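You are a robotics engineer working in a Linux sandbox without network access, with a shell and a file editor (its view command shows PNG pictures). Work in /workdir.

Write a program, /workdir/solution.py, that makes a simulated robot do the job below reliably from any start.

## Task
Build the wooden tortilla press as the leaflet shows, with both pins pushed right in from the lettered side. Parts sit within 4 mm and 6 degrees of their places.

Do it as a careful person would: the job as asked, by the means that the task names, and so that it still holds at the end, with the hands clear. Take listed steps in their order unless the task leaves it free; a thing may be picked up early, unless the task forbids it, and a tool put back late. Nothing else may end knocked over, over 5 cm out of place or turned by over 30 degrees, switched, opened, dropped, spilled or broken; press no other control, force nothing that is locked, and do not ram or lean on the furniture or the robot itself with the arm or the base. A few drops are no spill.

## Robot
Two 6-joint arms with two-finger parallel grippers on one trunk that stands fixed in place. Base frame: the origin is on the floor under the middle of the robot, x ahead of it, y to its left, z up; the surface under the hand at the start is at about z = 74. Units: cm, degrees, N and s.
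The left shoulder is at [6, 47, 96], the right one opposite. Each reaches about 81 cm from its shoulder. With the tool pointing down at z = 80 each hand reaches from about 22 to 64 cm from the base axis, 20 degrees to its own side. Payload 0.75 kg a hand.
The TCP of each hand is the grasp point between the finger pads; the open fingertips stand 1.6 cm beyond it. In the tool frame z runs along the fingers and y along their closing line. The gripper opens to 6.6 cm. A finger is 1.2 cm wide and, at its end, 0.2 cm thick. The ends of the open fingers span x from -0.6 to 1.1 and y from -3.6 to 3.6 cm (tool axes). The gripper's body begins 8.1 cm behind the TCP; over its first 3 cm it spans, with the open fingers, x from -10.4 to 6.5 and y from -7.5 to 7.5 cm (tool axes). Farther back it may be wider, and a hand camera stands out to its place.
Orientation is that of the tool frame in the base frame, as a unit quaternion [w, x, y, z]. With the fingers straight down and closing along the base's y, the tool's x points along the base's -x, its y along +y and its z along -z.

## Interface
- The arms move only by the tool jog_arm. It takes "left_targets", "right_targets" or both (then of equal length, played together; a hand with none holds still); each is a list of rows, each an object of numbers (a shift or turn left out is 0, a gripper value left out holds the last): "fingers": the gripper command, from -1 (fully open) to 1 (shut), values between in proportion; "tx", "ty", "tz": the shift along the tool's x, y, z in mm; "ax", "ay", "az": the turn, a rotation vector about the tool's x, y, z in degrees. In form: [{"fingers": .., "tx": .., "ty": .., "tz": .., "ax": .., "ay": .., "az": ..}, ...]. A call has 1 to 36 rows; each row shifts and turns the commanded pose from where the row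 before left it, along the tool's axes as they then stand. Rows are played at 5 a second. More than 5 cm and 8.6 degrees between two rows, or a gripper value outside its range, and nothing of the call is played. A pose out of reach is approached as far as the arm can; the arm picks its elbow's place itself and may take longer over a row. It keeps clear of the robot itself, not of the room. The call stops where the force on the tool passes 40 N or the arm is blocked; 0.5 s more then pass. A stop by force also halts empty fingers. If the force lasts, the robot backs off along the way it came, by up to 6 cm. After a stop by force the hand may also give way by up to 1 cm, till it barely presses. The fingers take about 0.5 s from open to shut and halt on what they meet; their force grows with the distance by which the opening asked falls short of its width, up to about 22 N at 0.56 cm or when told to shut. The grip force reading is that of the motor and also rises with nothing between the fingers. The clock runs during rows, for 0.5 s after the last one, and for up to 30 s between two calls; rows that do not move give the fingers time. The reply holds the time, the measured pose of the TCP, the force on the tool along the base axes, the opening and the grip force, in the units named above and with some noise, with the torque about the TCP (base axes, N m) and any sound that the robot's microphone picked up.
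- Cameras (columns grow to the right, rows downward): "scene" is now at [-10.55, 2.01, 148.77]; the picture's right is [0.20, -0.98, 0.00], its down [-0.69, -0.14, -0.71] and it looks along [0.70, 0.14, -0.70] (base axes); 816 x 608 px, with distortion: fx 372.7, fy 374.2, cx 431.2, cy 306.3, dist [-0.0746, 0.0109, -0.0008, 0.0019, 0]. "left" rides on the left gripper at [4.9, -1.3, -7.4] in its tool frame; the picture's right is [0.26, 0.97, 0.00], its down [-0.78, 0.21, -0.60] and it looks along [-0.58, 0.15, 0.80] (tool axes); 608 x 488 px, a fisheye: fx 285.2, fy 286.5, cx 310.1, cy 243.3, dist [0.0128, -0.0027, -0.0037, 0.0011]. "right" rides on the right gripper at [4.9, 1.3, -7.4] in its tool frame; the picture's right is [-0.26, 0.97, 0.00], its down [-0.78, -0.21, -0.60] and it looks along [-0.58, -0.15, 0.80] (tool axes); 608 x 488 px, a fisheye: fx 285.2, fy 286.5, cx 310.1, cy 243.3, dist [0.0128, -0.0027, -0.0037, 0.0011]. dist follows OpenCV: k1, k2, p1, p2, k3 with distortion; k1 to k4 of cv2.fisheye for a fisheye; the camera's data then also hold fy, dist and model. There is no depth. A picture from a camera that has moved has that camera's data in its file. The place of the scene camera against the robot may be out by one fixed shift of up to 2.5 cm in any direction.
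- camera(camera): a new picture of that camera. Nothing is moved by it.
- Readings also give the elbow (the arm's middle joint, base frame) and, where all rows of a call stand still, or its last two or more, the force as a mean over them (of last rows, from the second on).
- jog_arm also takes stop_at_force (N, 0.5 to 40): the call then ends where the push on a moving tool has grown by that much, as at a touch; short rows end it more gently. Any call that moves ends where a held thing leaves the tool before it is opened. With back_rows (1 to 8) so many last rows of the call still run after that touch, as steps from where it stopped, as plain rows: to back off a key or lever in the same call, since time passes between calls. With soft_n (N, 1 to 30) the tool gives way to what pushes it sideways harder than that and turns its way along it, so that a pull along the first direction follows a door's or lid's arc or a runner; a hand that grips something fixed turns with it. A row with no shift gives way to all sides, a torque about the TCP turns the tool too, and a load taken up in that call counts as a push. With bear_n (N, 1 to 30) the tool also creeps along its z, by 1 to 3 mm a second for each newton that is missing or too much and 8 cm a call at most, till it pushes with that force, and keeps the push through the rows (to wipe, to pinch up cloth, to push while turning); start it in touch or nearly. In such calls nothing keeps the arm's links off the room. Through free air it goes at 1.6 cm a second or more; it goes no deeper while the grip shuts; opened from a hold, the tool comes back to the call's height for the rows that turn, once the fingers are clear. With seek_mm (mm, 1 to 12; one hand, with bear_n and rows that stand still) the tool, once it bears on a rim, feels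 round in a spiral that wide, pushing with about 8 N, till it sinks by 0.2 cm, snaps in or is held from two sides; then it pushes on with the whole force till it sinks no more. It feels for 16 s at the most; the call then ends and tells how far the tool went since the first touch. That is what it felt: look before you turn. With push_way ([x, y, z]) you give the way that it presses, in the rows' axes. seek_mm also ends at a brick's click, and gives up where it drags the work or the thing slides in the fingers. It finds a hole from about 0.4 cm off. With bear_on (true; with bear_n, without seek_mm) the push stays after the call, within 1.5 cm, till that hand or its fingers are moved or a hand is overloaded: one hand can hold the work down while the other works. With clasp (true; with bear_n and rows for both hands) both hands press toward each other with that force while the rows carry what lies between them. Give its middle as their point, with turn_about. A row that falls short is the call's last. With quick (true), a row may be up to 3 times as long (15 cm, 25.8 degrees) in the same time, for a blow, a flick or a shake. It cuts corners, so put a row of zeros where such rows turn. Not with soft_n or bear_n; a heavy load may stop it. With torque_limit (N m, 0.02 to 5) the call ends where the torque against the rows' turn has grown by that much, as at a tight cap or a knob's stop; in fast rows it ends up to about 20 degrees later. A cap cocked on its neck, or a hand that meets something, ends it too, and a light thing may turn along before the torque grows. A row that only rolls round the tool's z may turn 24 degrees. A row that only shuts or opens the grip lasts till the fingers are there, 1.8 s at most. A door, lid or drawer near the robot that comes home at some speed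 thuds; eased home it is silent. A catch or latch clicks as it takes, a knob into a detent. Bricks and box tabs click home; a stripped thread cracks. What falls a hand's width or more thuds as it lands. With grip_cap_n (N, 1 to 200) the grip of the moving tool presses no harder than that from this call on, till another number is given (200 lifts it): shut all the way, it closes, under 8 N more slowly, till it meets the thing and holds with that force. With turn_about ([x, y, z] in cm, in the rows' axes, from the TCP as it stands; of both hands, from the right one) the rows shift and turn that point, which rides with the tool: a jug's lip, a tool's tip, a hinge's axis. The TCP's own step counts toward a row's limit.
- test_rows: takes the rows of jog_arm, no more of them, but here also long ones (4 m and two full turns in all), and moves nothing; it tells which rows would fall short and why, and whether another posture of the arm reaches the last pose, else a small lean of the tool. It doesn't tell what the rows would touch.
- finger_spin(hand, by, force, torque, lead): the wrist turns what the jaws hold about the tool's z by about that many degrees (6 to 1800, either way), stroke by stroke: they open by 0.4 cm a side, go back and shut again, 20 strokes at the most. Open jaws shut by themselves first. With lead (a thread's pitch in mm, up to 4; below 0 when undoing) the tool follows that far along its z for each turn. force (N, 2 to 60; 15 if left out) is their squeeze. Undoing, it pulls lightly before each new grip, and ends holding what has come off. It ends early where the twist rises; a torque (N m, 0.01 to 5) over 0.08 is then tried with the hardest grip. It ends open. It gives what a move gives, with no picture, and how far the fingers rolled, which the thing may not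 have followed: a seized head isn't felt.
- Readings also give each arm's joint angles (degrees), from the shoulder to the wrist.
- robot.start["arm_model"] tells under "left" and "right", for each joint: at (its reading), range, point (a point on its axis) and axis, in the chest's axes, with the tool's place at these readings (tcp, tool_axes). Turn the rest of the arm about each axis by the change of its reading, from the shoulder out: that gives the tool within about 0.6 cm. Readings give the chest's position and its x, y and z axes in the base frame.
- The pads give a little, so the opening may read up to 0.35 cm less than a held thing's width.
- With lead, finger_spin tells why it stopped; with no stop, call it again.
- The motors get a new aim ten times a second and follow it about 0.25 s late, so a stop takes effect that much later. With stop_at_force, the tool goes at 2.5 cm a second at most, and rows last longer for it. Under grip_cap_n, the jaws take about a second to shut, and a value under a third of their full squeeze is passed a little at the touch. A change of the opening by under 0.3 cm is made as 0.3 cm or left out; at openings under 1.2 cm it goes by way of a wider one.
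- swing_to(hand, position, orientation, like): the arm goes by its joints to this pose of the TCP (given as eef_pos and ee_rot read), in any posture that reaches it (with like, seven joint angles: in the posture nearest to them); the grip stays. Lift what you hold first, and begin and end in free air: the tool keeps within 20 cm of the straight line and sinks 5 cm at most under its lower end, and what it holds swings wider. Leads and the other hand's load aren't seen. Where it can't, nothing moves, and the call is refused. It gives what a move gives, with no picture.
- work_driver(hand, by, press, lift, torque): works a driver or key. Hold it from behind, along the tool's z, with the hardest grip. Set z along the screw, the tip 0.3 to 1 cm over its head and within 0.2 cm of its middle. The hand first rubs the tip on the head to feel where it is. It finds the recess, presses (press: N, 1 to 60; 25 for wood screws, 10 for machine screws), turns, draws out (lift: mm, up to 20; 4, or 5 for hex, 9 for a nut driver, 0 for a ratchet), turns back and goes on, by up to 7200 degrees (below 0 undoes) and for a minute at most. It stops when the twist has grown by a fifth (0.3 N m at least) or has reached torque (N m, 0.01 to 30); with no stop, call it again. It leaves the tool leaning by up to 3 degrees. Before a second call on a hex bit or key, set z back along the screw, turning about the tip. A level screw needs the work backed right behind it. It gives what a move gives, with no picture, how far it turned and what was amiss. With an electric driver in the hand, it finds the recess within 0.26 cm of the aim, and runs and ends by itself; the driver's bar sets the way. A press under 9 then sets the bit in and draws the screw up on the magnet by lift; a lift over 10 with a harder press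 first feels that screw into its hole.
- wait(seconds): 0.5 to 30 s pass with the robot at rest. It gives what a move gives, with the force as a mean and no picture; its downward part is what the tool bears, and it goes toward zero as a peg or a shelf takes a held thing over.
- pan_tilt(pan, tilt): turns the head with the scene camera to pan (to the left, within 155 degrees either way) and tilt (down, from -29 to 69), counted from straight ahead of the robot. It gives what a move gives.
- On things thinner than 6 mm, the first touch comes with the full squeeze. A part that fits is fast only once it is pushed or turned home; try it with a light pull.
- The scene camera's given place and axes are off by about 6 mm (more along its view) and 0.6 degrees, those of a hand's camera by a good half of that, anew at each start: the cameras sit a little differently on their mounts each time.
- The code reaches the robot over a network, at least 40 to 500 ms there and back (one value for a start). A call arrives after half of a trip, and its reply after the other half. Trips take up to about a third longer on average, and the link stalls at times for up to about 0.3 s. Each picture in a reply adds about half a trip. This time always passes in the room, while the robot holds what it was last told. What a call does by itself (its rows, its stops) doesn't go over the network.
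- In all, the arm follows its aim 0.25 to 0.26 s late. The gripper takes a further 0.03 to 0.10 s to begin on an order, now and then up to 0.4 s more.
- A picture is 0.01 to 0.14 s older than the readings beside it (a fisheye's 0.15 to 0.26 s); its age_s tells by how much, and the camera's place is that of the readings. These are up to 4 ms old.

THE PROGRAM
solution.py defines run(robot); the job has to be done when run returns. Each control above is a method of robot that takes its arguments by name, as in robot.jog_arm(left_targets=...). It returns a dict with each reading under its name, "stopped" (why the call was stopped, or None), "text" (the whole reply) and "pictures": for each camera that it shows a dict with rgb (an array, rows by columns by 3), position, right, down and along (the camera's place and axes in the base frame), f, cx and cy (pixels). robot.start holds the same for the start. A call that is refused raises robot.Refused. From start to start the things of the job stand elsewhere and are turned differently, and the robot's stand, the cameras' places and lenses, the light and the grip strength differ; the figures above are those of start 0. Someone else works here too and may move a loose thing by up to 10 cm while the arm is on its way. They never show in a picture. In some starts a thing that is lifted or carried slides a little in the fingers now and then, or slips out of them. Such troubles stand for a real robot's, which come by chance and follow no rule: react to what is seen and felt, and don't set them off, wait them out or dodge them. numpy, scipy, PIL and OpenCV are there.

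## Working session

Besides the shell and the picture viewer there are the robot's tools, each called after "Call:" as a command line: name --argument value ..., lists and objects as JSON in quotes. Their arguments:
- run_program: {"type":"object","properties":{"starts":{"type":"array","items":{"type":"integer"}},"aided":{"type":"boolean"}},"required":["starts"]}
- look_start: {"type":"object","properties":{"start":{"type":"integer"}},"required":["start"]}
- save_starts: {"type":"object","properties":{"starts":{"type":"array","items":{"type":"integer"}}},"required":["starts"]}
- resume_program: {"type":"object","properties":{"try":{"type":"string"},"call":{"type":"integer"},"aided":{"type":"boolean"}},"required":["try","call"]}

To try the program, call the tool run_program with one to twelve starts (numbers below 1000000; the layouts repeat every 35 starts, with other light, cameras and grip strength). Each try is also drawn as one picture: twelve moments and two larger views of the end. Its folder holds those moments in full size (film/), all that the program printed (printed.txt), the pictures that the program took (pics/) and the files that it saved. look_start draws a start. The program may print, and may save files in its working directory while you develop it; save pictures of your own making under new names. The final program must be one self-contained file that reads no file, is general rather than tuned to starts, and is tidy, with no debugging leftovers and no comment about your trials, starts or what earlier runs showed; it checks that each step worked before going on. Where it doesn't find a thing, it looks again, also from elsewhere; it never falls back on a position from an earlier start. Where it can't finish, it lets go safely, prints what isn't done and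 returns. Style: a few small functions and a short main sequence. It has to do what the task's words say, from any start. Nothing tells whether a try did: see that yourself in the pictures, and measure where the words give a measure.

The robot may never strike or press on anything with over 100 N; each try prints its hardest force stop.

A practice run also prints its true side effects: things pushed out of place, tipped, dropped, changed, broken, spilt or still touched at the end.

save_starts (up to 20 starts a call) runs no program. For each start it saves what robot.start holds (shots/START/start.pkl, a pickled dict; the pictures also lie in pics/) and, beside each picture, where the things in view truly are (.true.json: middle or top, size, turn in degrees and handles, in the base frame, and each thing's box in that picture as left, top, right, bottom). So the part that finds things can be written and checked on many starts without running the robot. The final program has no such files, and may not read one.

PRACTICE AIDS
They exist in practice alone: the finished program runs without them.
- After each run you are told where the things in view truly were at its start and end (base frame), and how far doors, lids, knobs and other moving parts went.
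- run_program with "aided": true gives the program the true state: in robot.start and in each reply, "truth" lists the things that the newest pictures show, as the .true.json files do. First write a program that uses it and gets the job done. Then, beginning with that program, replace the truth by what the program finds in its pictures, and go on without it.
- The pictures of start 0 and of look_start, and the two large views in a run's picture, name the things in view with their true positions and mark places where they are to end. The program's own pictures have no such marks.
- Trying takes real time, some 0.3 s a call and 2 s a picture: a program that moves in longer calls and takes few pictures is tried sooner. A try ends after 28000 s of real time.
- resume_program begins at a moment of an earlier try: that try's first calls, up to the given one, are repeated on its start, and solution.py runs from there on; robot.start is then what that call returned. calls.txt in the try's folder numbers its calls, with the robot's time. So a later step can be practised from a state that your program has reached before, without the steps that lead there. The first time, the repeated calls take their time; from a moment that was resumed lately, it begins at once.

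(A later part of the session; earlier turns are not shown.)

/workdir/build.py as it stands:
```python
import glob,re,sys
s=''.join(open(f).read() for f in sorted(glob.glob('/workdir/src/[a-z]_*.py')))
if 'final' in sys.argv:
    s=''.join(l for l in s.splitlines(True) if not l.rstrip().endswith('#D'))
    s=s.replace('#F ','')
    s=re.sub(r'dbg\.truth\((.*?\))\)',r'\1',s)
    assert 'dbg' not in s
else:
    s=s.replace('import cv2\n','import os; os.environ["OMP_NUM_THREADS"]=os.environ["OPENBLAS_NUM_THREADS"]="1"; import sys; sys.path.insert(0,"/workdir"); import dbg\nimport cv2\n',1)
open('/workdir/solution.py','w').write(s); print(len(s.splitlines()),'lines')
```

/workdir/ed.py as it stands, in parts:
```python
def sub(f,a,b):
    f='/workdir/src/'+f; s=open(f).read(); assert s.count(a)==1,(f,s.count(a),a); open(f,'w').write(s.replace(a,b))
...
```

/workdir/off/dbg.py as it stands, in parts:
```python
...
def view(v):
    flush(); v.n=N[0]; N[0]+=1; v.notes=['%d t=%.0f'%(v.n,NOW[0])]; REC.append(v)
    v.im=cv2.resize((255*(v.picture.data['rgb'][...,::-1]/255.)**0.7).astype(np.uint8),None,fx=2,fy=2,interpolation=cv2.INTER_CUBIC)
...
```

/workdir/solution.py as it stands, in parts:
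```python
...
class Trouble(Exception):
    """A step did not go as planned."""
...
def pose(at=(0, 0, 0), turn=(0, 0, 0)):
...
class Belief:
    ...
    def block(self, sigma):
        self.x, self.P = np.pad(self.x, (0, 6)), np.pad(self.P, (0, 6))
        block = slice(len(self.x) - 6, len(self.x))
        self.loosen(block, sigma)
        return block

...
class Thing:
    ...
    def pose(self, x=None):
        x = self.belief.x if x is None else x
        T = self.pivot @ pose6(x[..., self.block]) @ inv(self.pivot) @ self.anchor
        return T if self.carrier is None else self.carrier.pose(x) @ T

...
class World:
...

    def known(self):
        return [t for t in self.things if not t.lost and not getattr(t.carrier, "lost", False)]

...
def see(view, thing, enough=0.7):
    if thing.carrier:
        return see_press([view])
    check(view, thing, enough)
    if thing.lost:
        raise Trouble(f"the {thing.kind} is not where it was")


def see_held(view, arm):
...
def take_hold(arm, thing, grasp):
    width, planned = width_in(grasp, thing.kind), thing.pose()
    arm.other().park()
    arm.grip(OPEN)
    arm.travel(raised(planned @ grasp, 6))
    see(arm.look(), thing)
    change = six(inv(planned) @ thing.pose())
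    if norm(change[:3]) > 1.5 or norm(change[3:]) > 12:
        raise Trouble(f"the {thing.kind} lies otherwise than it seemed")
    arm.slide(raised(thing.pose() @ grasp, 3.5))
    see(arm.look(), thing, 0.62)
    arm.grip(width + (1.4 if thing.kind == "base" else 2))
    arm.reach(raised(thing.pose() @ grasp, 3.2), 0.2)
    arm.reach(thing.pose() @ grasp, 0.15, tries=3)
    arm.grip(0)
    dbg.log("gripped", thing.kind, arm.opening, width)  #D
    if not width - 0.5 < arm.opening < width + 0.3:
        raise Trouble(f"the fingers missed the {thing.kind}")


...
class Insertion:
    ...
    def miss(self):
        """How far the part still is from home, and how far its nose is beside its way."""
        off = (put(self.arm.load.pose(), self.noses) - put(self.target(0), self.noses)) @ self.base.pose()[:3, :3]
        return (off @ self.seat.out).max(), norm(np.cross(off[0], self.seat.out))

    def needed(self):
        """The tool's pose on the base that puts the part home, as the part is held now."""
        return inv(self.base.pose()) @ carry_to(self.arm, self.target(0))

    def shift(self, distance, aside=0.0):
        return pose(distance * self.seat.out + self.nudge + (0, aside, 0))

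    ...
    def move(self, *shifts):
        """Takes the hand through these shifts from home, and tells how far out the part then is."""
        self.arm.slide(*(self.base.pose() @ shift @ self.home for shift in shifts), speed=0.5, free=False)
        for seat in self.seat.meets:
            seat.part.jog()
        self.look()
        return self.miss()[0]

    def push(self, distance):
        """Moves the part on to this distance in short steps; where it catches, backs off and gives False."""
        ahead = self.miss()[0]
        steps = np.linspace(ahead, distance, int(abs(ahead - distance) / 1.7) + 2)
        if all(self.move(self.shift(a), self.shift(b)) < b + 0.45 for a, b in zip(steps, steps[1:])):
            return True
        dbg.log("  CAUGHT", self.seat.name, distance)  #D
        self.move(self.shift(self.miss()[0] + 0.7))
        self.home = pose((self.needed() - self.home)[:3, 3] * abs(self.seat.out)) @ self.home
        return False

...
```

```bash
cd /workdir && cat src/f_plan.py
```

```text
# ---------------------------------------------------------------- choosing hands, grasps and places

LEANS = range(-70, 71, 5)


def grasps(centres, yaws, leans=LEANS):
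    """Tool poses on a thing that put the pads at a centre: every centre with every yaw and lean."""
    centre, yaw, lean = grid(range(len(centres)), yaws, leans).T
    return pose(np.array(centres)[centre]) @ about("z", yaw) @ about("y", lean) @ DOWN @ pose((-0.4, 0, 0))


LIFTS = {
    "short post": grasps([(0, 0, 6.2)], [0, 90]),
    "tall post": grasps([(0, 0, 9.0)], [0, 90]),
    "plate": grasps([(-0.7, 0, 4.3)], [0, 180]),
    "lever": grasps([(1.9, 0, 2.0)], [0, 180]),
    "pin": grasps([(-1.1, 0, 0.7)], [0, 180]),
}
RAISES = {kind: np.vstack([about("z", side) @ grasps([(0.8, 0, SHAPES[kind].top - 1.5)], [yaw], [lean * sign])
                           for lean in (50, 40, 60, 75, 90, 105, 120) for side in (0, 90)
                           for yaw, sign in ((0, 1), (180, -1))]) for kind in ("short post", "tall post")}
POKES = {"short post": (0, 0, 2.3), "tall post": (0, 0, 2.3), "plate": (4, 0, 3.7), "lever": (-4.5, 0, 1.3),
         "pin": (-0.7, 0, 0)}
DRAGS = {
    "base": grasps([(x, 0, 3.2) for x in (-10.6, 10.6)], [0, 180], range(-45, 46, 15)),
    "plate": grasps([(x, 0, 4.3) for x in (-7, -1, 4)], [0, 180], range(-60, 61, 20)),
    "lever": grasps([(x, 0, 2.0) for x in (-4, 3, 10)], [0, 180], range(-60, 61, 20)),
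}
ALIKE = {"short post": about("z", [0, 180]), "tall post": about("z", [0, 180]), "plate": about("z", [0]),
         "lever": about("z", [0]), "pin": about("x", range(-45, 46, 15))}
HAND_OVER = {"short post": 3, "tall post": 3, "plate": np.inf, "lever": 5, "pin": 2}


def width_in(grasp, kind):
    """How wide a thing is between the fingers."""
    if kind.endswith("post"):
        return 2.2 if abs(grasp[1, 1]) > 0.7 else 3.2
    return 2.2 if kind == "pin" else 3.9


def crowding(poses, points, reliefs):
    """A cost for bringing points near to things, which is infinite where they touch."""
    return sum(np.where(relief.gap(poses, points) < 0.1, cost, 0) for relief, cost in zip(reliefs, (np.inf, 0.5)))


def effort(arm, tools, mass=0.0, reliefs=(), opening=OPEN):
    """The cost of having the tool at these poses; infinite where it can't be done."""
    slant = 1 + tools[..., 2, 2]
    cost = strain(arm.joints(tools), mass) + 3 * slant ** 2 + 0.5 * slant
    cost[np.isfinite(cost)] += crowding(tools[np.isfinite(cost)], hand_points(opening), reliefs)
    return cost


class Seat:
    """A place in the press: the part's pose in the base's frame, the way out, and where it must meet an opening."""

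    def __init__(self, name, kind, side, at, out, gates, meets, before):
        self.name, self.kind, self.side, self.at, self.gates = name, kind, side, at, gates
        self.meets, self.part, self.pushes_left = [before[i] for i in meets], None, 0
        self.out = np.array(out, float)
        self.outside, self.deepest = pose(np.outer([gates[0] + 1.6, (gates[-1] - 1.5) * (kind == "pin")], out))
        self.tools = at @ ALIKE[kind][:, None] @ LIFTS[kind]
        stand = on_table(50, 0, 0)
        relief = Relief([put(stand @ s.at, piece) for s in before for piece in SHAPES[s.kind].pieces], 0.25)
        clear = relief.gap(stand @ self.deepest @ self.tools, hand_points(width_in(LIFTS[kind][0], kind) + 1)) > 0.1
        if "post" in kind:
            clear &= abs((put(self.tools, [(4.9, 0, -7.4)])[..., 0, :] - at[:3, 3]) @ self.out) > 3
        behind = {"plate": (1, 0, 0), "lever": (-1, 0, 0)}.get(kind, out)
        self.cost = np.where(clear, 1 - unit(np.cross(self.tools[..., :3, 1], (0, 0, -1))) @ behind, np.inf)

    def place_cost(self, arm, site, some=np.s_[:, :], reliefs=()):
        """The cost of each way of putting the part in, with the base at the site."""
        return self.cost[some] + sum(effort(arm, site @ shift @ self.tools[some], MASS[self.kind], reliefs)
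                                     for shift in (self.deepest, self.outside))

    def offset(self, point):
        """How far a point of the part is from its place, in the base's axes."""
        return (put(inv(self.part.carrier.pose()) @ self.part.pose(), [point]) - put(self.at, [point]))[0]

    def expect(self, offset, doubt):
        """Takes the part to be so far from its place; the farther out it is, the more play it has."""
        base, play = self.part.carrier, np.multiply(PLAY[self.kind], 1 + min(norm(offset), 3))
        self.part.settle(base.pose() @ pose(offset) @ self.at, play + np.r_[doubt, 0, 0, 0], base)

    def fault(self):
        """How far the part is from its place, as a share of the 0.4 cm and 6 degrees that are allowed."""
        T = inv(self.part.carrier.pose()) @ self.part.pose()
        axes = abs((T[:3, :3] * self.at[:3, :3]).sum(0))[:1 if self.kind == "pin" else 3]
        return max(norm(self.offset(self.part.shape.middle)) / 0.4, np.degrees(np.arccos(min(*axes, 1))) / 6)

    def wants_push(self):
        """Whether a post or pin stands out, or a bar lies out of line; a small fault is not pursued for ever."""
        shift = self.offset(self.part.shape.middle)
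        off = norm(shift[:2]) - 0.05 if self.kind in DRAGS else shift @ self.out + 0.08 * (self.kind == "pin")
        return off > 0.2 and (self.pushes_left > 0 or self.fault() > 2)

    def run_in(self):
        """The room that the part needs on its way in, in the base's frame."""
        corners = put(self.at, SHAPES[self.kind].corners)
        return np.vstack([corners, put(self.outside, corners)])


def make_seats():
    """The leaflet's steps; the pins come from the lettered side, which is the base's -y."""
    posts = [(f"{kind} {n}", kind, -end, pose((9.8 * end, y, 1.2)), (end, 0, 0), [3.8], [])
             for kind, end in (("short post", -1), ("tall post", 1)) for n, y in ((1, 3.15), (2, -3.15))]
    pins = [(f"pin {n}", "pin", -1, pose((x, -4.25, z), (0, 0, 90)), (0, -1, 0), [9.3, 7], meets)
            for n, x, z, meets in ((1, -9.8, 6.5, [1, 4, 0]), (2, 9.8, 9.3, [3, 6, 2]))]
    plate = "plate", "plate", 1, pose((0, 0, 2.8)), (0, 0, 1), [8.5, 5.7, 3.5], [0, 1, 2, 3]
    lever = "lever", "lever", -1, pose((-1.55, 0, 8.0)), (0, 0, 1), [3.3], [2, 3]
    seats = []
    for step in *posts, plate, pins[0], lever, pins[1]:
        seats.append(Seat(*step, seats))
    return seats


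def pick_cost(world, arm, thing, poses, holds, reliefs=None):
    """The cost of lifting a thing at these poses, for each of its alike poses and each hold."""
    tools = poses[..., None, None, :, :] @ ALIKE[thing.kind][:, None] @ holds
    opening, reliefs = width_in(LIFTS[thing.kind][-1], thing.kind) + 2, reliefs or world.reliefs(thing)
    return sum(effort(arm, shift @ tools, MASS[thing.kind], reliefs, opening) for shift in pose([(0, 0, 0), (0, 0, 4)]))


def choose(world, thing, seat):
    """The cheapest way to bring a thing to a seat: cost, arm, grasp, and the tool's last pose on the base."""
    ways, fixed = [], world.fixed_reliefs(thing)
    for arm in world.arms:
        pick = pick_cost(world, arm, thing, thing.pose(), LIFTS[thing.kind])
        place = seat.place_cost(arm, world.base.pose(), reliefs=fixed)
        hold = (pick.min(0) + place.min(0)).argmin()
        grasp = ALIKE[thing.kind][pick[:, hold].argmin()] @ LIFTS[thing.kind][hold]
        ways.append((pick[:, hold].min() + place[:, hold].min(), arm, grasp, seat.tools[place[:, hold].argmin(), hold]))
    return min(ways, key=lambda way: way[0])


def readiness(world, thing, poses):
    """For each pose of a part, the cost of bringing it to its seat; out of reach, it grows with the distance."""
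    seat = next(s for s in world.seats if s.kind == thing.kind and s.part is None)
    cost, fixed = np.full(len(poses), 20.0), world.fixed_reliefs(thing)
    for arm in world.arms:
        place = seat.place_cost(arm, world.site, reliefs=fixed).min(0)
        good = np.flatnonzero(place < place.min() + 1)
        if len(good):
            some = good[np.linspace(0, len(good) - 1, min(len(good), 8)).round().astype(int)]
            direct = (pick_cost(world, arm, thing, poses, LIFTS[thing.kind][some]).min(1) + place[some]).min(1)
            later = 6 + place.min() + 0.08 * norm(poses[:, :2, 3] - (45, 40 * arm.side), axis=1)
            cost = np.min([cost, direct, later], 0)
    return cost


def hemmed_in(world, thing):
    """Whether the press, once it stands, would make it hard for both hands to lift a pin or post."""
    press = [put(world.site @ shift @ seat.at, piece) for shift in pose(grid([-1, 1], [-1, 1], [0.5]))
             for seat in world.seats if seat.kind != "pin" for piece in SHAPES[seat.kind].pieces]
    reliefs = [Relief(press + pieces_of(t for t in world.known() if t is not thing), 0.25)]
    return all(pick_cost(world, arm, thing, thing.pose(), LIFTS[thing.kind], reliefs).min() > 5 for arm in world.arms)


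def site_cost(world, poses):
    """For each pose of the base, the cost of the steps that remain; its lettered side had best face the robot."""
    seats, fixed = [seat for seat in world.seats if seat.part is None], world.fixed_reliefs()
    cost = np.max([crowding(poses, seat.run_in(), fixed) for seat in seats], 0) + 3 * (1 - poses[:, 0, 1])
    for seat in sorted(seats, key=lambda s: s.kind != "plate"):
        ok, usable = np.isfinite(cost), (seat.cost < 1.5) & (np.arange(seat.cost.shape[1]) % len(LEANS) % 2 == 0)
        costs = []
        for arm in world.arms:
            ways = seat.place_cost(arm, poses[ok, None], usable, fixed[:seat.kind == "pin"])
            for pin in world.loose("pin")[:seat.kind == "pin"]:
                picks = pick_cost(world, arm, pin, pin.pose(), LIFTS["pin"]).min(0)
                ways += picks[np.nonzero(usable)[1]].clip(0, min(picks.min() + 1.5, 5))
            detour = 0 if arm.side == seat.side else HAND_OVER[seat.kind] * poses[ok, 0, 3] / 40
            costs.append(ways.min(1, initial=np.inf) + detour)
        cost[ok] += np.minimum(*costs) * (0.5 if "post" in seat.kind else 1)
    return cost


def footprint(thing):
    """Points a little above the table that cover what the thing stands on."""
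    low, high = thing.shape.corners.min(0), thing.shape.corners.max(0)
    return grid(*(np.linspace(a, b, int((b - a) / 2.5) + 2) for a, b in zip(low[:2], high[:2])), [0.5])


def spots_round(thing):
    """A grid of shifts and turns of a thing on the table, with its present pose in the middle."""
    T, shifts = thing.pose(), np.arange(-28, 29, 2)
    steps = grid(shifts, shifts, np.arange(-195, 196, 15))
    return on_table(*(steps + (T[0, 3], T[1, 3], heading(T))).T).reshape(29, 29, 27, 4, 4)


def covers(poses, points, pieces, margin):
    return Relief(pieces, margin).gap(poses, points) < 0


def stands_safely(world, thing, poses):
    """Whether a thing's middle part is well inside the table's edges."""
    points = put(poses, 0.4 * footprint(thing))[..., :2]
    return ((points > world.table[0] + 2.5) & (points < world.table[1] - 2.5)).all((-1, -2))


def rest_cost(world, thing, poses, keep_out):
    """The cost of leaving a thing at each of these poses."""
    points, hard = footprint(thing), pieces_of(world.obstacles(thing))
    ok = stands_safely(world, thing, poses) & ~covers(poses, points, hard, 1) & ~covers(poses, points, keep_out, 2)
    cost = np.full(ok.shape, np.inf)
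    cost[ok] = site_cost(world, poses[ok]) if thing is world.base else readiness(world, thing, poses[ok])
    cost[ok] += 0.5 * covers(poses[ok], points, hard, 3)
    return cost + (0 if thing is world.base else covers(poses, points, world.work_room(2.5), 0.5))


STEP_COST = 0.03 * norm(grid(*[[-1, 0, 1]] * 3) * (1, 1, 1.5), axis=1).reshape(3, 3, 3)


def spread(total, cost):
    """The least costs of reaching each node of a grid, from initial costs and the cost of passing a node."""
    for _ in range(80):
        before, total = total, np.minimum(total, grey_erosion(total, structure=-STEP_COST, mode="nearest") + cost)
        if (total == before).all():
            break
    return total


def trace_back(total, node):
    route, padded = [node], np.pad(total, 1, constant_values=np.inf)
    while total[node] > 0:
        near = padded[tuple(slice(i, i + 3) for i in node)] + np.where(STEP_COST > 0, STEP_COST, np.inf)
        node = tuple(np.add(node, np.unravel_index(near.argmin(), near.shape)) - 1)
        route.append(node)
    return route[::-1]


def passing_cost(world, thing, spots):
    """The cost of sliding a thing through each pose; lighter parts can be cleared away first."""
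    points, hard = footprint(thing), world.obstacles(thing)
    cost = np.where(stands_safely(world, thing, spots), 0.0, 3)
    cost += 4 * covers(spots, points, pieces_of(hard), 0.25) + 0.5 * covers(spots, points, pieces_of(hard), 1.5)
    for other in world.loose():
        if other is not thing and other not in hard:
            cost += (0.05 if "post" in other.kind else 0.25) * covers(spots, points, other.pieces(), 1.5)
    return cost


def cost_to_go(rest, passing, left, right):
    """For each spot, the least cost of staying or of being dragged on; the arms take turns where both can hold."""
    for holding in left, right, left:
        rest = np.minimum(rest, 0.7 + 0.3 * holding + spread(rest + 0.1 * holding, passing + 0.03 * holding))
    return rest


def plan_drag(world, thing, keep_out):
    """The next drag toward the best spot for a thing: arm, grasp and route. Empty if no drag is worth while."""
    spots, here, holds = spots_round(thing), (14, 14, 13), DRAGS[thing.kind]
    rest, passing = rest_cost(world, thing, spots, keep_out), passing_cost(world, thing, spots)
    safe = np.maximum(rest, uniform_filter(np.minimum(rest, rest.min() + 2), 3))
    dbg.log("plan", thing.kind, "here", rest[here], "best", rest.min())  #D
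    if rest[here] < safe.min() + 1:
        return ()
    hard = [world.relief(0.5, *(t for t in world.loose() if t not in world.obstacles(thing)))]
    holdings = np.array([[effort(arm, spots @ hold, 0, hard, 5.5) for hold in holds] for arm in world.arms])
    onward, start, best = cost_to_go(safe, passing, *holdings.min(1)), np.full(rest.shape, np.inf), (np.inf,)
    dbg.log("  onward", onward[here])  #D
    if rest[here] <= onward[here] + 0.3:
        return ()
    start[here], crowded = 0, crowding(thing.pose() @ holds, hand_points(5.5), world.reliefs(thing)).clip(0, 3)
    for arm, holding in zip(world.arms, holdings):
        first = holding[(..., *here)] + crowded
        for i in np.argsort(first)[:min(8, np.isfinite(first).sum())]:
            spin = np.where(np.isfinite(holding[i]), arm.joints(spots @ holds[i])[..., 5], 0)
            total = spread(start, np.where(morphological_gradient(spin, 3) > 200, np.inf, passing + 0.03 * holding[i]))
            total_on = np.where(onward < onward[here] - 0.15, total + onward + 0.3 * first[i], np.inf)
            if total_on.min() < best[0]:
                end = np.unravel_index(total_on.argmin(), total.shape)
                best = total_on.min(), arm, holds[i], np.array([spots[node] for node in trace_back(total, end)])
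    if thing is world.base:
        world.site = spots[np.unravel_index((safe + spread(start, passing)).argmin(), rest.shape)]
    return best[1:]


def ways_to_lift(world, thing):
    """The handiest grasps on a small part, with cost and arm; if need be, a standing post is taken a little askew."""
    if thing.carrier:
        return [(0, thing.carrier, inv(thing.pose()) @ thing.carrier.pose())]
    holds, ways = (RAISES if thing.fallen() else LIFTS)[thing.kind], []
    for turns in ([0], [-20, 20])[:1 + ("post" in thing.kind and not thing.fallen())]:
        turned = (about("z", turns)[:, None] @ holds).reshape(-1, 4, 4)
        every = (ALIKE[thing.kind][:, None] @ turned).reshape(-1, 4, 4)
        for arm in world.arms:
            costs = pick_cost(world, arm, thing, thing.pose(), turned).ravel()
            ways += [(costs[i], arm, every[i]) for i in np.argsort(costs)[:14] if np.isfinite(costs[i])]
        if ways:
            break
    return ways


def awkwardness(world, part, room):
    """A key for choosing among like parts: one that can be lifted, is easy to put in, or stands in the room needed."""
    T = part.pose()
    cost = readiness(world, part, T[None])[0] - 2 * covers(T, footprint(part), room, 1.25)
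    return not ways_to_lift(world, part), cost


def squaring(grasp):
    """The turn that brings a face of the thing square to the fingers: they turn a post so, and a pin is round."""
    closing = grasp[:3, 1]
    face = np.eye(3)[abs(closing[:2]).argmax()]
    axis = np.cross(face * np.sign(face @ closing), closing)
    return pose(turn=unit(axis) * np.degrees(np.arcsin(norm(axis))))


def lying_cost(world, post, poses):
    """For each pose of a fallen post, the cost of standing it up from there later on."""
    picks = np.min([pick_cost(world, arm, post, poses, RAISES[post.kind][:4]) for arm in world.arms], (0, 2, 3))
    free = world.relief(3, post).gap(poses, grid([0], [0], np.linspace(0, post.shape.top, 5))) > 0
    return np.where(free & stands_safely(world, post, poses @ pose(post.shape.middle)), 13 + picks, np.inf)


def plan_hop(world, thing, keep_out=()):
    """The best way to lift a small part to another spot: cost, arm, grasp and that spot."""
    places = spots_round(thing)[::2, ::2, 1:-2:2].reshape(-1, 4, 4)
    spots = places @ RESTS[thing.kind][thing.kind == "pin"]
    rest = rest_cost(world, thing, spots, [*keep_out, *pieces_of(t for t in world.loose() if t is not thing)])
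    if thing.fallen() and not thing.carrier:
        turned = places @ inv(flat(thing.pose())) @ thing.pose()
        spots, rest = np.vstack([spots, turned]), np.r_[rest, lying_cost(world, thing, turned)]
    rest += 0.01 * norm(spots[:, :3, 3] - thing.pose()[:3, 3], axis=1)
    best, reliefs = (np.inf, None, None, None), world.reliefs(thing)
    for pick, arm, grasp in ways_to_lift(world, thing):
        cost = rest + 0.5 * pick + effort(arm, spots @ inv(squaring(grasp)) @ grasp, MASS[thing.kind], reliefs, 4.5)
        if cost.min() < best[0]:
            best = cost.min(), arm, grasp, spots[cost.argmin()]
    return best


def vantage(arm, points, azimuth, busy=()):
    """A tool pose from which the camera sees these points, clear of the other hand at its busy poses."""
    turn, height, distance, aside = grid(np.arange(0, 360, 15), [20, 35, 50], [21, 26, 32], [20, 32]).T
    eyes = pose(points.mean(0)) @ about("z", turn + 180) @ about("y", height) @ pose(np.outer(distance, (-1, 0, 0)))
    tools = eyes @ about("y", aside - 90) @ DOWN @ pose(-arm.mount[:3, 3])
    joints, other = arm.joints(tools), arm.other()
    cost = strain(joints) + 1 - np.cos(np.radians(turn - azimuth)) + 0.05 * distance + 0.01 * abs(height - 35)
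    cost[arm.world.relief(2).gap(tools, hand_points(OPEN)) < 2] = np.inf
    solids = [(t.shape, t.pose()) for t in arm.world.known()] + [s for T in busy for s in other.solids(T)]
    taken, best = other.outside(other.joints(np.array([other.pose(), *busy]))), np.flatnonzero(np.isfinite(cost))
    for i in best:
        hidden = [shape.hides((inv(T) @ eyes[i])[:3, 3], put(inv(T), points)) for shape, T in solids]
        gap = clearance(arm.outside(joints[i]), taken)
        cost[i] += 4 * np.any(hidden, 0).mean() + (np.inf if gap < 3.5 else 0.1 * max(8 - gap, 0))
    for i in best[np.argsort(cost[best])]:
        if np.isfinite(cost[i]) and arm.route(tools[i])[1] > 3:
            return tools[i]
    return None


def fingertips(points, ways, leans, rolls=(0,), spins=(0,)):
    """Tool poses that put the shut fingers' ends at these points, leaning along the ways and rolled about them."""
    lean, roll, spin = grid(leans, rolls, spins).T
    slants = about("x", roll) @ about("y", -lean) @ about("z", spin) @ DOWN @ pose((-0.4, 0, -1.58))
    return ((pose(points) @ about("z", bearing(ways)))[..., None, :, :] @ slants).reshape(-1, 4, 4)


def cheapest_shove(world, thing, strokes):
    """Of each arm's first and last tool poses for shoving a thing: the best arm, first and last, if any."""
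    best, reliefs = (np.inf,), world.reliefs(thing)
    for arm, (first, last) in zip(world.arms, strokes):
        cost = effort(arm, first, 0, reliefs, 0) + effort(arm, last, 0, reliefs, 0)
        if cost.min() < best[0]:
            best = cost.min(), arm, first[cost.argmin()], last[cost.argmin()]
    return best[1:]


def plan_rake(world, thing):
    """How to hook shut fingers over the far edge of a bar that is out of reach, and pull it nearer."""
    top, ends = (5.2, (-9, 4)) if thing.kind == "plate" else (2.4, (-11, 11))
    points = put(thing.pose(), grid(np.linspace(*ends, 12), [0], [top - 1.1]))
    across, strokes = thing.pose()[:3, 1], []
    for arm in world.arms:
        outward = unit((points - (6, 47 * arm.side, 0)) * (1, 1, 0))
        tips = points + 3.2 * np.sign(outward @ across)[:, None] * across
        strokes.append([fingertips(tips - pull * outward, outward, np.r_[25:50:5] - pull) for pull in (0, 7)])
    return cheapest_shove(world, thing, strokes)


def plan_nudge(world, thing):
    """How to shove a thing into the open; a lever is pushed across its top, which topples it from its side."""
    T, (close, wide) = thing.pose(), (world.relief(margin, thing) for margin in (0, 3))
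    points, middle = put(T, thing.shape.points), put(T, [thing.shape.middle])[0]
    ways = about("z", range(0, 360, 20))[:, :3, 0]
    paths = pose(np.multiply.outer([2, 4, 6, 8], ways))
    blocked = close.gap(paths, points).min(0) < min(close.gap(np.eye(4), points), 0) - 0.6
    cost = (wide.height(put(paths, points)) > TABLE).mean((0, 2)) + 3 * blocked
    cost += 0.01 * cdist((middle + 8 * ways)[:, :2], [(40, 30), (40, -30)]).min(1)
    cost += 3 * ~stands_safely(world, thing, paths[-1] @ T) + abs(ways @ T[:3, 0]) * (thing.kind == "lever")
    for way in ways[np.argsort(cost)[:(cost < 3).sum()]]:
        aside = abs(np.cross(points - middle, way)[:, 2]).clip(0.4)
        tip = points[(points @ (way - (0, 0, 0.2)) + 3 * aside).argmin()] - 1.5 * way
        tip[2] = max(tip[2] - 0.8, close.height(tip) + 0.6)
        stroke = [fingertips(tip + far * way, way, [0, 15, 30], [-25, 0, 25], [0, 180]) for far in (0, 9)]
        if plan := cheapest_shove(world, thing, [stroke] * 2):
            return plan
    return ()


def after_poke(seat):
    """The offset that is left after one push, which is kept short in case that the part jams."""
    ahead = seat.offset(POKES[seat.kind]) @ seat.out
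    return seat.out * ahead / 2 * (ahead > 3.8)


def plan_poke(world, seat):
    """How to push a part toward home with shut fingers: a post or pin along its way in, a bar back into line."""
    point, base = np.array(POKES[seat.kind]), world.base.pose()
    offset, way, beyond = seat.offset(point), -seat.out, 0.2 if seat.kind == "pin" else 0.5
    if seat.kind in DRAGS:
        axis = abs(seat.offset(seat.part.shape.middle)[:2]).argmax()
        way, beyond = -np.sign(offset[axis]) * np.eye(3)[axis], 0.05
    depth = 0.05 * seat.part.shape.inside(point - np.outer(np.arange(0, 20, 0.05), way @ seat.at[:3, :3])).sum()
    face = put(seat.at, [point])[0] - (depth + 0.4) * way
    ends = face + offset - 0.8 * way, face + after_poke(seat) + beyond * way
    leans = [12, 20, 30, 40]["post" in seat.kind:]
    stroke = [base @ fingertips(end, way, leans, [-25, 0, 25], [0, 180]) for end in ends]
    return cheapest_shove(world, seat.part, [stroke] * 2)
```

```bash
cd /workdir && cat ed.py && python3 - <<'EOF'
from ed import *
sub(E,'''    def known(self):
''','''    def doubt_head(self):
        """Allows that the scene camera is out by a shift, and with it all that it has placed on the table."""
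        starts = np.array([self.head.start, *(t.block.start for t in self.things if t.carrier is None)])
        for rows in starts, starts + 1:
            self.belief.P[np.ix_(rows, rows)] += 1.5 ** 2

    def known(self):
''')
sub(G,'''    if thing.lost:
        raise Trouble(f"the {thing.kind} is not where it was")
''','''    if thing.lost:
        view.world.doubt_head()
        raise Trouble(f"the {thing.kind} is not where it was")
''')
sub(G,'''norm(change[3:]) > 12:
        raise Trouble(f"the {thing.kind} lies''','''norm(change[3:]) > 12:
        arm.world.doubt_head()
        raise Trouble(f"the {thing.kind} lies''')
sub(G,'''        self.move(self.shift(self.miss()[0] + 0.7))
        self.home = pose((self.needed() - self.home)[:3, 3] * abs(self.seat.out)) @ self.home
''','''        ahead = self.move(self.shift(self.miss()[0] + 0.7))
        hand = (inv(self.base.pose()) @ self.arm.pose() - self.home)[:3, 3] @ self.seat.out
        self.home = pose((hand - ahead) * self.seat.out) @ self.home
''')
EOF
python3 build.py && grep -n "doubt_head" solution.py
```

```text
def sub(f,a,b):
    f='/workdir/src/'+f; s=open(f).read(); assert s.count(a)==1,(f,s.count(a),a); open(f,'w').write(s.replace(a,b))
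def cut(f,a,b,new):
    f='/workdir/src/'+f; s=open(f).read(); i=s.index(a); j=s.index(b,i+1) if b else len(s); open(f,'w').write(s[:i]+new+s[j:])
A,B,C,D,E,F,G='a_geom.py b_vision.py c_world.py d_arm.py e_survey.py f_plan.py g_job.py'.split()
1921 lines
810:    def doubt_head(self):
1374:        view.world.doubt_head()
1501:        arm.world.doubt_head()
```

```bash
cd /workdir && grep -h "TROUBLE" runs/03[234]_*/log.txt | sed 's/^ *[0-9.]* //' | sort | uniq -c | sort -rn; grep -n "TROUBLE" runs/03[234]_*/log.txt | grep -i "base\|otherwise" | cut -c1-140
```

```text
      4 TROUBLE the right arm was stopped: stopped in row 7 (right hand): the held thing left the tool; the commanded pose is now the measured one
      3 TROUBLE the base is not where it was
      3 TROUBLE pin 2 does not go in
      2 TROUBLE the plate is not where it was
      2 TROUBLE the lever is not where it was
      2 TROUBLE the base lies otherwise than it seemed
      1 TROUBLE the tall post lies otherwise than it seemed
      1 TROUBLE the tall post is not where it was
      1 TROUBLE the tall post is not in the hand as it should be
      1 TROUBLE the right arm was stopped: stopped in row 6 (right hand): the force on the tool passed its limit at 50 N (the readings are from after the stop); the commanded pose is now the measured one
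      1 TROUBLE the right arm was stopped: stopped in row 12 (right hand): the force on the tool passed its limit at 40 N (the readings are from after the stop); the commanded pose is now the measured one
      1 TROUBLE the plate lies otherwise than it seemed
      1 TROUBLE the left arm was stopped: stopped in row 7 (left hand): the held thing left the tool; the commanded pose is now the measured one
      1 TROUBLE tall post 2 sticks
      1 TROUBLE tall post 1 sticks
runs/032_start115/log.txt:443: 366.3 TROUBLE the plate lies otherwise than it seemed
runs/033_start129/log.txt:91: 103.4 TROUBLE the base is not where it was
runs/033_start133/log.txt:38:  33.5 TROUBLE the base is not where it was
runs/034_start140/log.txt:82:  85.8 TROUBLE the tall post lies otherwise than it seemed
runs/034_start140/log.txt:137: 160.7 TROUBLE the base lies otherwise than it seemed
runs/034_start140/log.txt:160: 182.3 TROUBLE the base lies otherwise than it seemed
runs/034_start142/log.txt:35:  33.2 TROUBLE the base is not where it was
```

```bash
cd /workdir && timeout 400 python3 t53.py 0 2>&1 | tail -5
```

```text
The press is built.
sim 833.4 calls 371 pics 191 real 51.85252666473389
```

Call:
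run_program --starts '[140,133,142,115,150,151,152,153]' --aided true

```text
start 140: the program ran to its end; ended at 1096 s after 687 calls; force stops 0; side effects: none; picture: runs/035_start140/film.png
truly, at the start (base frame, cm): wooden press base middle [57.1, 16.8, 75.4], turned -81.0 degrees; short wooden post middle [52.8, 33.5, 77.6], turned -166.0 degrees; short wooden post middle [32.0, 29.9, 77.6], turned 157.0 degrees; tall wooden post middle [42.9, 6.0, 79.0], turned -49.0 degrees; tall wooden post middle [30.1, -13.7, 79.0], turned -94.0 degrees; wooden press plate middle [44.6, 51.7, 76.6], turned -92.0 degrees; wooden press lever middle [71.0, -20.8, 75.3], turned 176.0 degrees; wooden pin middle [55.5, -1.8, 76.2], turned -116.0 degrees; wooden pin middle [52.7, -7.5, 76.2], turned -116.0 degrees; pin rest middle [54.2, -4.8, 75.0], turned -116.0 degrees
truly, at the end (base frame, cm): wooden press base middle [40.1, 11.4, 75.4], turned -93.0 degrees; short wooden post middle [37.5, 21.4, 78.8], turned 87.0 degrees; short wooden post middle [43.8, 21.1, 78.8], turned 87.0 degrees; tall wooden post middle [43.0, 1.5, 80.3], turned -93.0 degrees; tall wooden post middle [36.5, 1.7, 80.2], turned -93.0 degrees; wooden press plate middle [40.3, 13.1, 79.4], turned -93.0 degrees; wooden press lever middle [40.3, 12.9, 83.3], turned -92.0 degrees; wooden pin middle [40.0, 21.3, 80.4], turned -93.0 degrees; wooden pin middle [39.0, 1.6, 83.3], turned -92.0 degrees; husk tamale middle [38.0, -68.8, 76.8], turned -90.0 degrees; husk tamale middle [38.0, -76.6, 76.8], turned -90.0 degrees; husk tamale middle [52.8, -72.7, 76.8], turned -90.0 degrees; husk tamale middle [38.0, -84.4, 76.8], turned -90.0 degrees; tamale board middle [45.5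, -80.5, 74.6], turned -90.0 degrees; husk tamale middle [52.8, -80.5, 76.8], turned -90.0 degrees
The press is built.

start 133: the program ran to its end; ended at 1170 s after 724 calls; force stops 0; side effects: none; picture: runs/035_start133/film.png
truly, at the start (base frame, cm): wooden press base middle [52.3, 17.0, 75.4], turned -87.0 degrees; short wooden post middle [31.8, 52.6, 77.6], turned -128.0 degrees; short wooden post middle [43.2, 34.5, 77.6], turned -48.0 degrees; tall wooden post middle [44.5, -19.4, 79.0], turned 129.0 degrees; tall wooden post middle [54.7, -1.3, 79.0], turned -24.0 degrees; wooden press plate middle [48.4, 54.7, 76.6], turned 169.0 degrees; wooden press lever middle [61.9, -20.5, 75.3], turned -88.0 degrees; wooden pin middle [37.3, -2.1, 76.2], turned -104.0 degrees; wooden pin middle [35.7, -8.3, 76.2], turned -104.0 degrees; pin rest middle [36.6, -5.4, 75.0], turned -104.0 degrees
truly, at the end (base frame, cm): wooden press base middle [40.4, 21.1, 75.4], turned -102.0 degrees; short wooden post middle [45.5, 30.0, 78.8], turned -102.0 degrees; short wooden post middle [39.3, 31.3, 78.8], turned 78.0 degrees; tall wooden post middle [41.7, 10.7, 80.3], turned 79.0 degrees; tall wooden post middle [35.4, 12.0, 80.2], turned 78.0 degrees; wooden press plate middle [40.8, 22.8, 79.4], turned -102.0 degrees; wooden press lever middle [40.9, 22.5, 83.3], turned -101.0 degrees; wooden pin middle [41.8, 30.8, 80.4], turned -101.0 degrees; wooden pin middle [37.8, 11.5, 83.3], turned -101.0 degrees; husk tamale middle [38.0, -68.8, 76.8], turned -90.0 degrees; husk tamale middle [38.0, -76.6, 76.8], turned -90.0 degrees; husk tamale middle [52.8, -72.7, 76.8], turned -90.0 degrees; husk tamale middle [38.0, -84.4, 76.8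], turned -90.0 degrees; tamale board middle [45.5, -80.5, 74.6], turned -90.0 degrees; husk tamale middle [52.8, -80.5, 76.8], turned -90.0 degrees
the short post slid in the fingers
the tall post has turned in the fingers
The press is built.

start 142: the program ran to its end; ended at 979 s after 568 calls; force stops 0; side effects: none; picture: runs/035_start142/film.png
truly, at the start (base frame, cm): wooden press base middle [52.8, -5.4, 75.4], turned -25.0 degrees; short wooden post middle [34.2, -11.1, 77.6], turned -84.0 degrees; short wooden post middle [37.1, 25.6, 77.6], turned -50.0 degrees; tall wooden post middle [41.6, -22.6, 79.0], turned 169.0 degrees; tall wooden post middle [36.3, -51.6, 79.0], turned 114.0 degrees; wooden press plate middle [59.0, 32.7, 76.6], turned -30.0 degrees; wooden press lever middle [60.8, -33.3, 75.3], turned -84.0 degrees; wooden pin middle [38.5, -33.2, 76.2], turned -89.0 degrees; wooden pin middle [38.6, -39.6, 76.2], turned -89.0 degrees; pin rest middle [38.7, -36.5, 75.0], turned -89.0 degrees
truly, at the end (base frame, cm): wooden press base middle [42.0, 3.0, 75.4], turned -80.0 degrees; short wooden post middle [37.3, 12.2, 78.8], turned 100.0 degrees; short wooden post middle [43.5, 13.3, 78.9], turned -81.0 degrees; tall wooden post middle [40.7, -7.2, 80.2], turned 100.0 degrees; tall wooden post middle [47.0, -6.1, 80.3], turned 100.0 degrees; wooden press plate middle [41.8, 4.7, 79.4], turned -81.0 degrees; wooden press lever middle [41.7, 4.6, 83.3], turned -79.0 degrees; wooden pin middle [39.8, 12.6, 80.4], turned -80.0 degrees; wooden pin middle [43.1, -6.7, 83.3], turned -80.0 degrees; pin rest middle [38.7, -36.5, 75.0], turned -89.0 degrees
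The press is built.

start 115: the program ran to its end; ended at 1005 s after 637 calls; force stops 0; side effects: none; picture: runs/035_start115/film.png
truly, at the start (base frame, cm): wooden press base middle [56.1, -3.2, 75.4], turned 166.0 degrees; short wooden post middle [43.7, 19.9, 77.6], turned -175.0 degrees; short wooden post middle [42.3, 27.7, 77.6], turned 39.0 degrees; tall wooden post middle [52.4, -20.4, 79.0], turned 130.0 degrees; tall wooden post middle [33.8, -16.4, 79.0], turned 0.0 degrees; wooden press plate middle [61.6, 24.5, 76.6], turned -117.0 degrees; wooden press lever middle [65.2, -35.9, 75.3], turned 95.0 degrees; wooden pin middle [52.3, -30.1, 76.2], turned -108.0 degrees; wooden pin middle [50.4, -36.2, 76.2], turned -108.0 degrees; pin rest middle [51.5, -33.3, 75.0], turned -108.0 degrees
truly, at the end (base frame, cm): wooden press base middle [40.3, 2.2, 75.4], turned -92.0 degrees; short wooden post middle [43.8, 11.9, 78.8], turned 88.0 degrees; short wooden post middle [37.5, 12.1, 78.8], turned 88.0 degrees; tall wooden post middle [36.8, -7.5, 80.2], turned 88.0 degrees; tall wooden post middle [43.3, -7.7, 80.3], turned -92.0 degrees; wooden press plate middle [40.3, 3.8, 79.4], turned -92.0 degrees; wooden press lever middle [40.4, 3.8, 83.3], turned -91.0 degrees; wooden pin middle [39.3, -7.6, 83.3], turned -92.0 degrees; wooden pin middle [40.1, 11.9, 80.4], turned -92.0 degrees; pin rest middle [51.5, -33.3, 75.0], turned -108.0 degrees
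the tall post slid in the fingers
The press is built.

start 150: the program ran to its end; ended at 1121 s after 687 calls; force stops 0; side effects: none; picture: runs/035_start150/film.png
truly, at the start (base frame, cm): wooden press base middle [56.1, -3.3, 75.4], turned 166.0 degrees; short wooden post middle [43.7, 19.8, 77.6], turned -175.0 degrees; short wooden post middle [42.3, 27.7, 77.6], turned 39.0 degrees; tall wooden post middle [52.4, -20.4, 79.0], turned 130.0 degrees; tall wooden post middle [33.8, -16.4, 79.0], turned 0.0 degrees; wooden press plate middle [61.6, 24.5, 76.6], turned -117.0 degrees; wooden press lever middle [65.1, -35.9, 75.3], turned 95.0 degrees; wooden pin middle [52.3, -30.1, 76.2], turned -108.0 degrees; wooden pin middle [50.4, -36.2, 76.2], turned -108.0 degrees; pin rest middle [51.5, -33.3, 75.0], turned -108.0 degrees
truly, at the end (base frame, cm): wooden press base middle [42.2, 2.4, 75.4], turned -86.0 degrees; short wooden post middle [44.7, 12.5, 78.8], turned -87.0 degrees; short wooden post middle [38.5, 12.0, 78.8], turned -86.0 degrees; tall wooden post middle [39.7, -7.8, 80.2], turned 94.0 degrees; tall wooden post middle [46.1, -7.2, 80.3], turned -86.0 degrees; wooden press plate middle [42.2, 4.1, 79.4], turned -86.0 degrees; wooden press lever middle [42.0, 3.8, 83.3], turned -85.0 degrees; wooden pin middle [42.2, -7.5, 83.3], turned -85.0 degrees; wooden pin middle [41.0, 12.2, 80.4], turned -86.0 degrees; pin rest middle [51.4, -33.6, 75.0], turned -108.0 degrees
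the base is not where it was
The press is built.

start 151: the program ran to its end; ended at 1274 s after 657 calls; force stops 0; side effects: none; picture: runs/035_start151/film.png
truly, at the start (base frame, cm): wooden press base middle [46.6, 4.8, 75.4], turned 176.0 degrees; short wooden post middle [40.3, 35.1, 77.6], turned 51.0 degrees; short wooden post middle [35.8, 42.9, 77.6], turned -61.0 degrees; tall wooden post middle [49.0, -9.7, 79.0], turned 93.0 degrees; tall wooden post middle [53.7, -16.5, 79.0], turned -137.0 degrees; wooden press plate middle [61.8, 32.4, 76.6], turned 68.0 degrees; wooden press lever middle [66.2, -23.3, 75.3], turned 96.0 degrees; wooden pin middle [42.3, -19.2, 76.2], turned -101.0 degrees; wooden pin middle [41.1, -25.5, 76.2], turned -101.0 degrees; pin rest middle [41.8, -22.5, 75.0], turned -101.0 degrees
truly, at the end (base frame, cm): wooden press base middle [41.0, 5.0, 75.4], turned -95.0 degrees; short wooden post middle [38.8, 15.1, 78.8], turned -95.0 degrees; short wooden post middle [45.0, 14.5, 78.8], turned 84.0 degrees; tall wooden post middle [43.3, -5.0, 80.3], turned -94.0 degrees; tall wooden post middle [37.0, -4.6, 80.2], turned -95.0 degrees; wooden press plate middle [41.2, 6.7, 79.4], turned -96.0 degrees; wooden press lever middle [41.1, 6.5, 83.3], turned -94.0 degrees; wooden pin middle [39.5, -4.8, 83.3], turned -95.0 degrees; wooden pin middle [41.3, 14.8, 80.4], turned -95.0 degrees; husk tamale middle [43.0, -83.8, 76.8], turned -90.0 degrees
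the tall post slid in the fingers
The press is built.

start 152: the program ran to its end; ended at 1104 s after 638 calls; force stops 1, the hardest at 40 N; side effects: none; picture: runs/035_start152/film.png
truly, at the start (base frame, cm): wooden press base middle [41.7, 8.0, 75.4], turned -99.0 degrees; short wooden post middle [61.2, 11.3, 77.6], turned 172.0 degrees; short wooden post middle [35.9, 40.8, 77.6], turned -67.0 degrees; tall wooden post middle [34.5, -10.0, 79.0], turned 80.0 degrees; tall wooden post middle [52.8, -33.4, 79.0], turned -58.0 degrees; wooden press plate middle [66.8, 36.6, 76.6], turned -87.0 degrees; wooden press lever middle [69.7, -38.1, 75.3], turned 91.0 degrees; wooden pin middle [44.7, -13.8, 76.2], turned -90.0 degrees; wooden pin middle [44.8, -20.2, 76.2], turned -90.0 degrees; pin rest middle [44.9, -17.1, 75.0], turned -90.0 degrees
truly, at the end (base frame, cm): wooden press base middle [41.7, 8.2, 75.4], turned -83.0 degrees; short wooden post middle [37.5, 17.6, 78.8], turned 97.0 degrees; short wooden post middle [43.7, 18.3, 78.9], turned -84.0 degrees; tall wooden post middle [46.2, -1.2, 80.3], turned 97.0 degrees; tall wooden post middle [39.7, -1.9, 80.2], turned -83.0 degrees; wooden press plate middle [41.6, 9.9, 79.4], turned -84.0 degrees; wooden press lever middle [41.4, 9.7, 83.3], turned -81.0 degrees; wooden pin middle [40.0, 17.9, 80.4], turned -83.0 degrees; wooden pin middle [42.2, -1.6, 83.3], turned -83.0 degrees; husk tamale middle [43.0, -83.8, 76.8], turned -90.0 degrees
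the right arm was stopped: stopped in row 1 (right hand): the force on the tool passed its limit at 40 N (the readings are from after the stop); the commanded pose is now the measured one
The press is built.

start 153: the program ran to its end; ended at 1043 s after 608 calls; force stops 1, the hardest at 40 N; side effects: none; picture: runs/035_start153/film.png
truly, at the start (base frame, cm): wooden press base middle [45.3, -2.8, 75.4], turned 96.0 degrees; short wooden post middle [37.7, 30.4, 77.6], turned 53.0 degrees; short wooden post middle [36.8, 20.4, 77.6], turned -144.0 degrees; tall wooden post middle [37.6, -22.7, 79.0], turned -18.0 degrees; tall wooden post middle [58.1, -26.9, 79.0], turned -159.0 degrees; wooden press plate middle [53.8, 26.4, 76.6], turned 20.0 degrees; wooden press lever middle [76.4, -37.4, 75.3], turned 146.0 degrees; wooden pin middle [46.6, -35.3, 76.2], turned -113.0 degrees; wooden pin middle [44.1, -41.2, 76.2], turned -113.0 degrees; pin rest middle [45.5, -38.4, 75.0], turned -113.0 degrees
truly, at the end (base frame, cm): wooden press base middle [42.3, 4.6, 75.4], turned -71.0 degrees; short wooden post middle [36.2, 12.9, 78.8], turned 109.0 degrees; short wooden post middle [42.2, 14.9, 78.8], turned 109.0 degrees; tall wooden post middle [48.7, -3.6, 80.3], turned -71.0 degrees; tall wooden post middle [42.5, -5.7, 80.2], turned -71.0 degrees; wooden press plate middle [41.7, 6.2, 79.4], turned -72.0 degrees; wooden press lever middle [41.9, 6.1, 83.3], turned -70.0 degrees; wooden pin middle [38.5, 13.7, 80.4], turned -71.0 degrees; wooden pin middle [44.9, -4.9, 83.3], turned -71.0 degrees; pin rest middle [45.5, -38.4, 75.0], turned -113.0 degrees
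the right arm was stopped: stopped in row 10 (right hand): the force on the tool passed its limit at 40 N (the readings are from after the stop); the commanded pose is now the measured one
The press is built.
```

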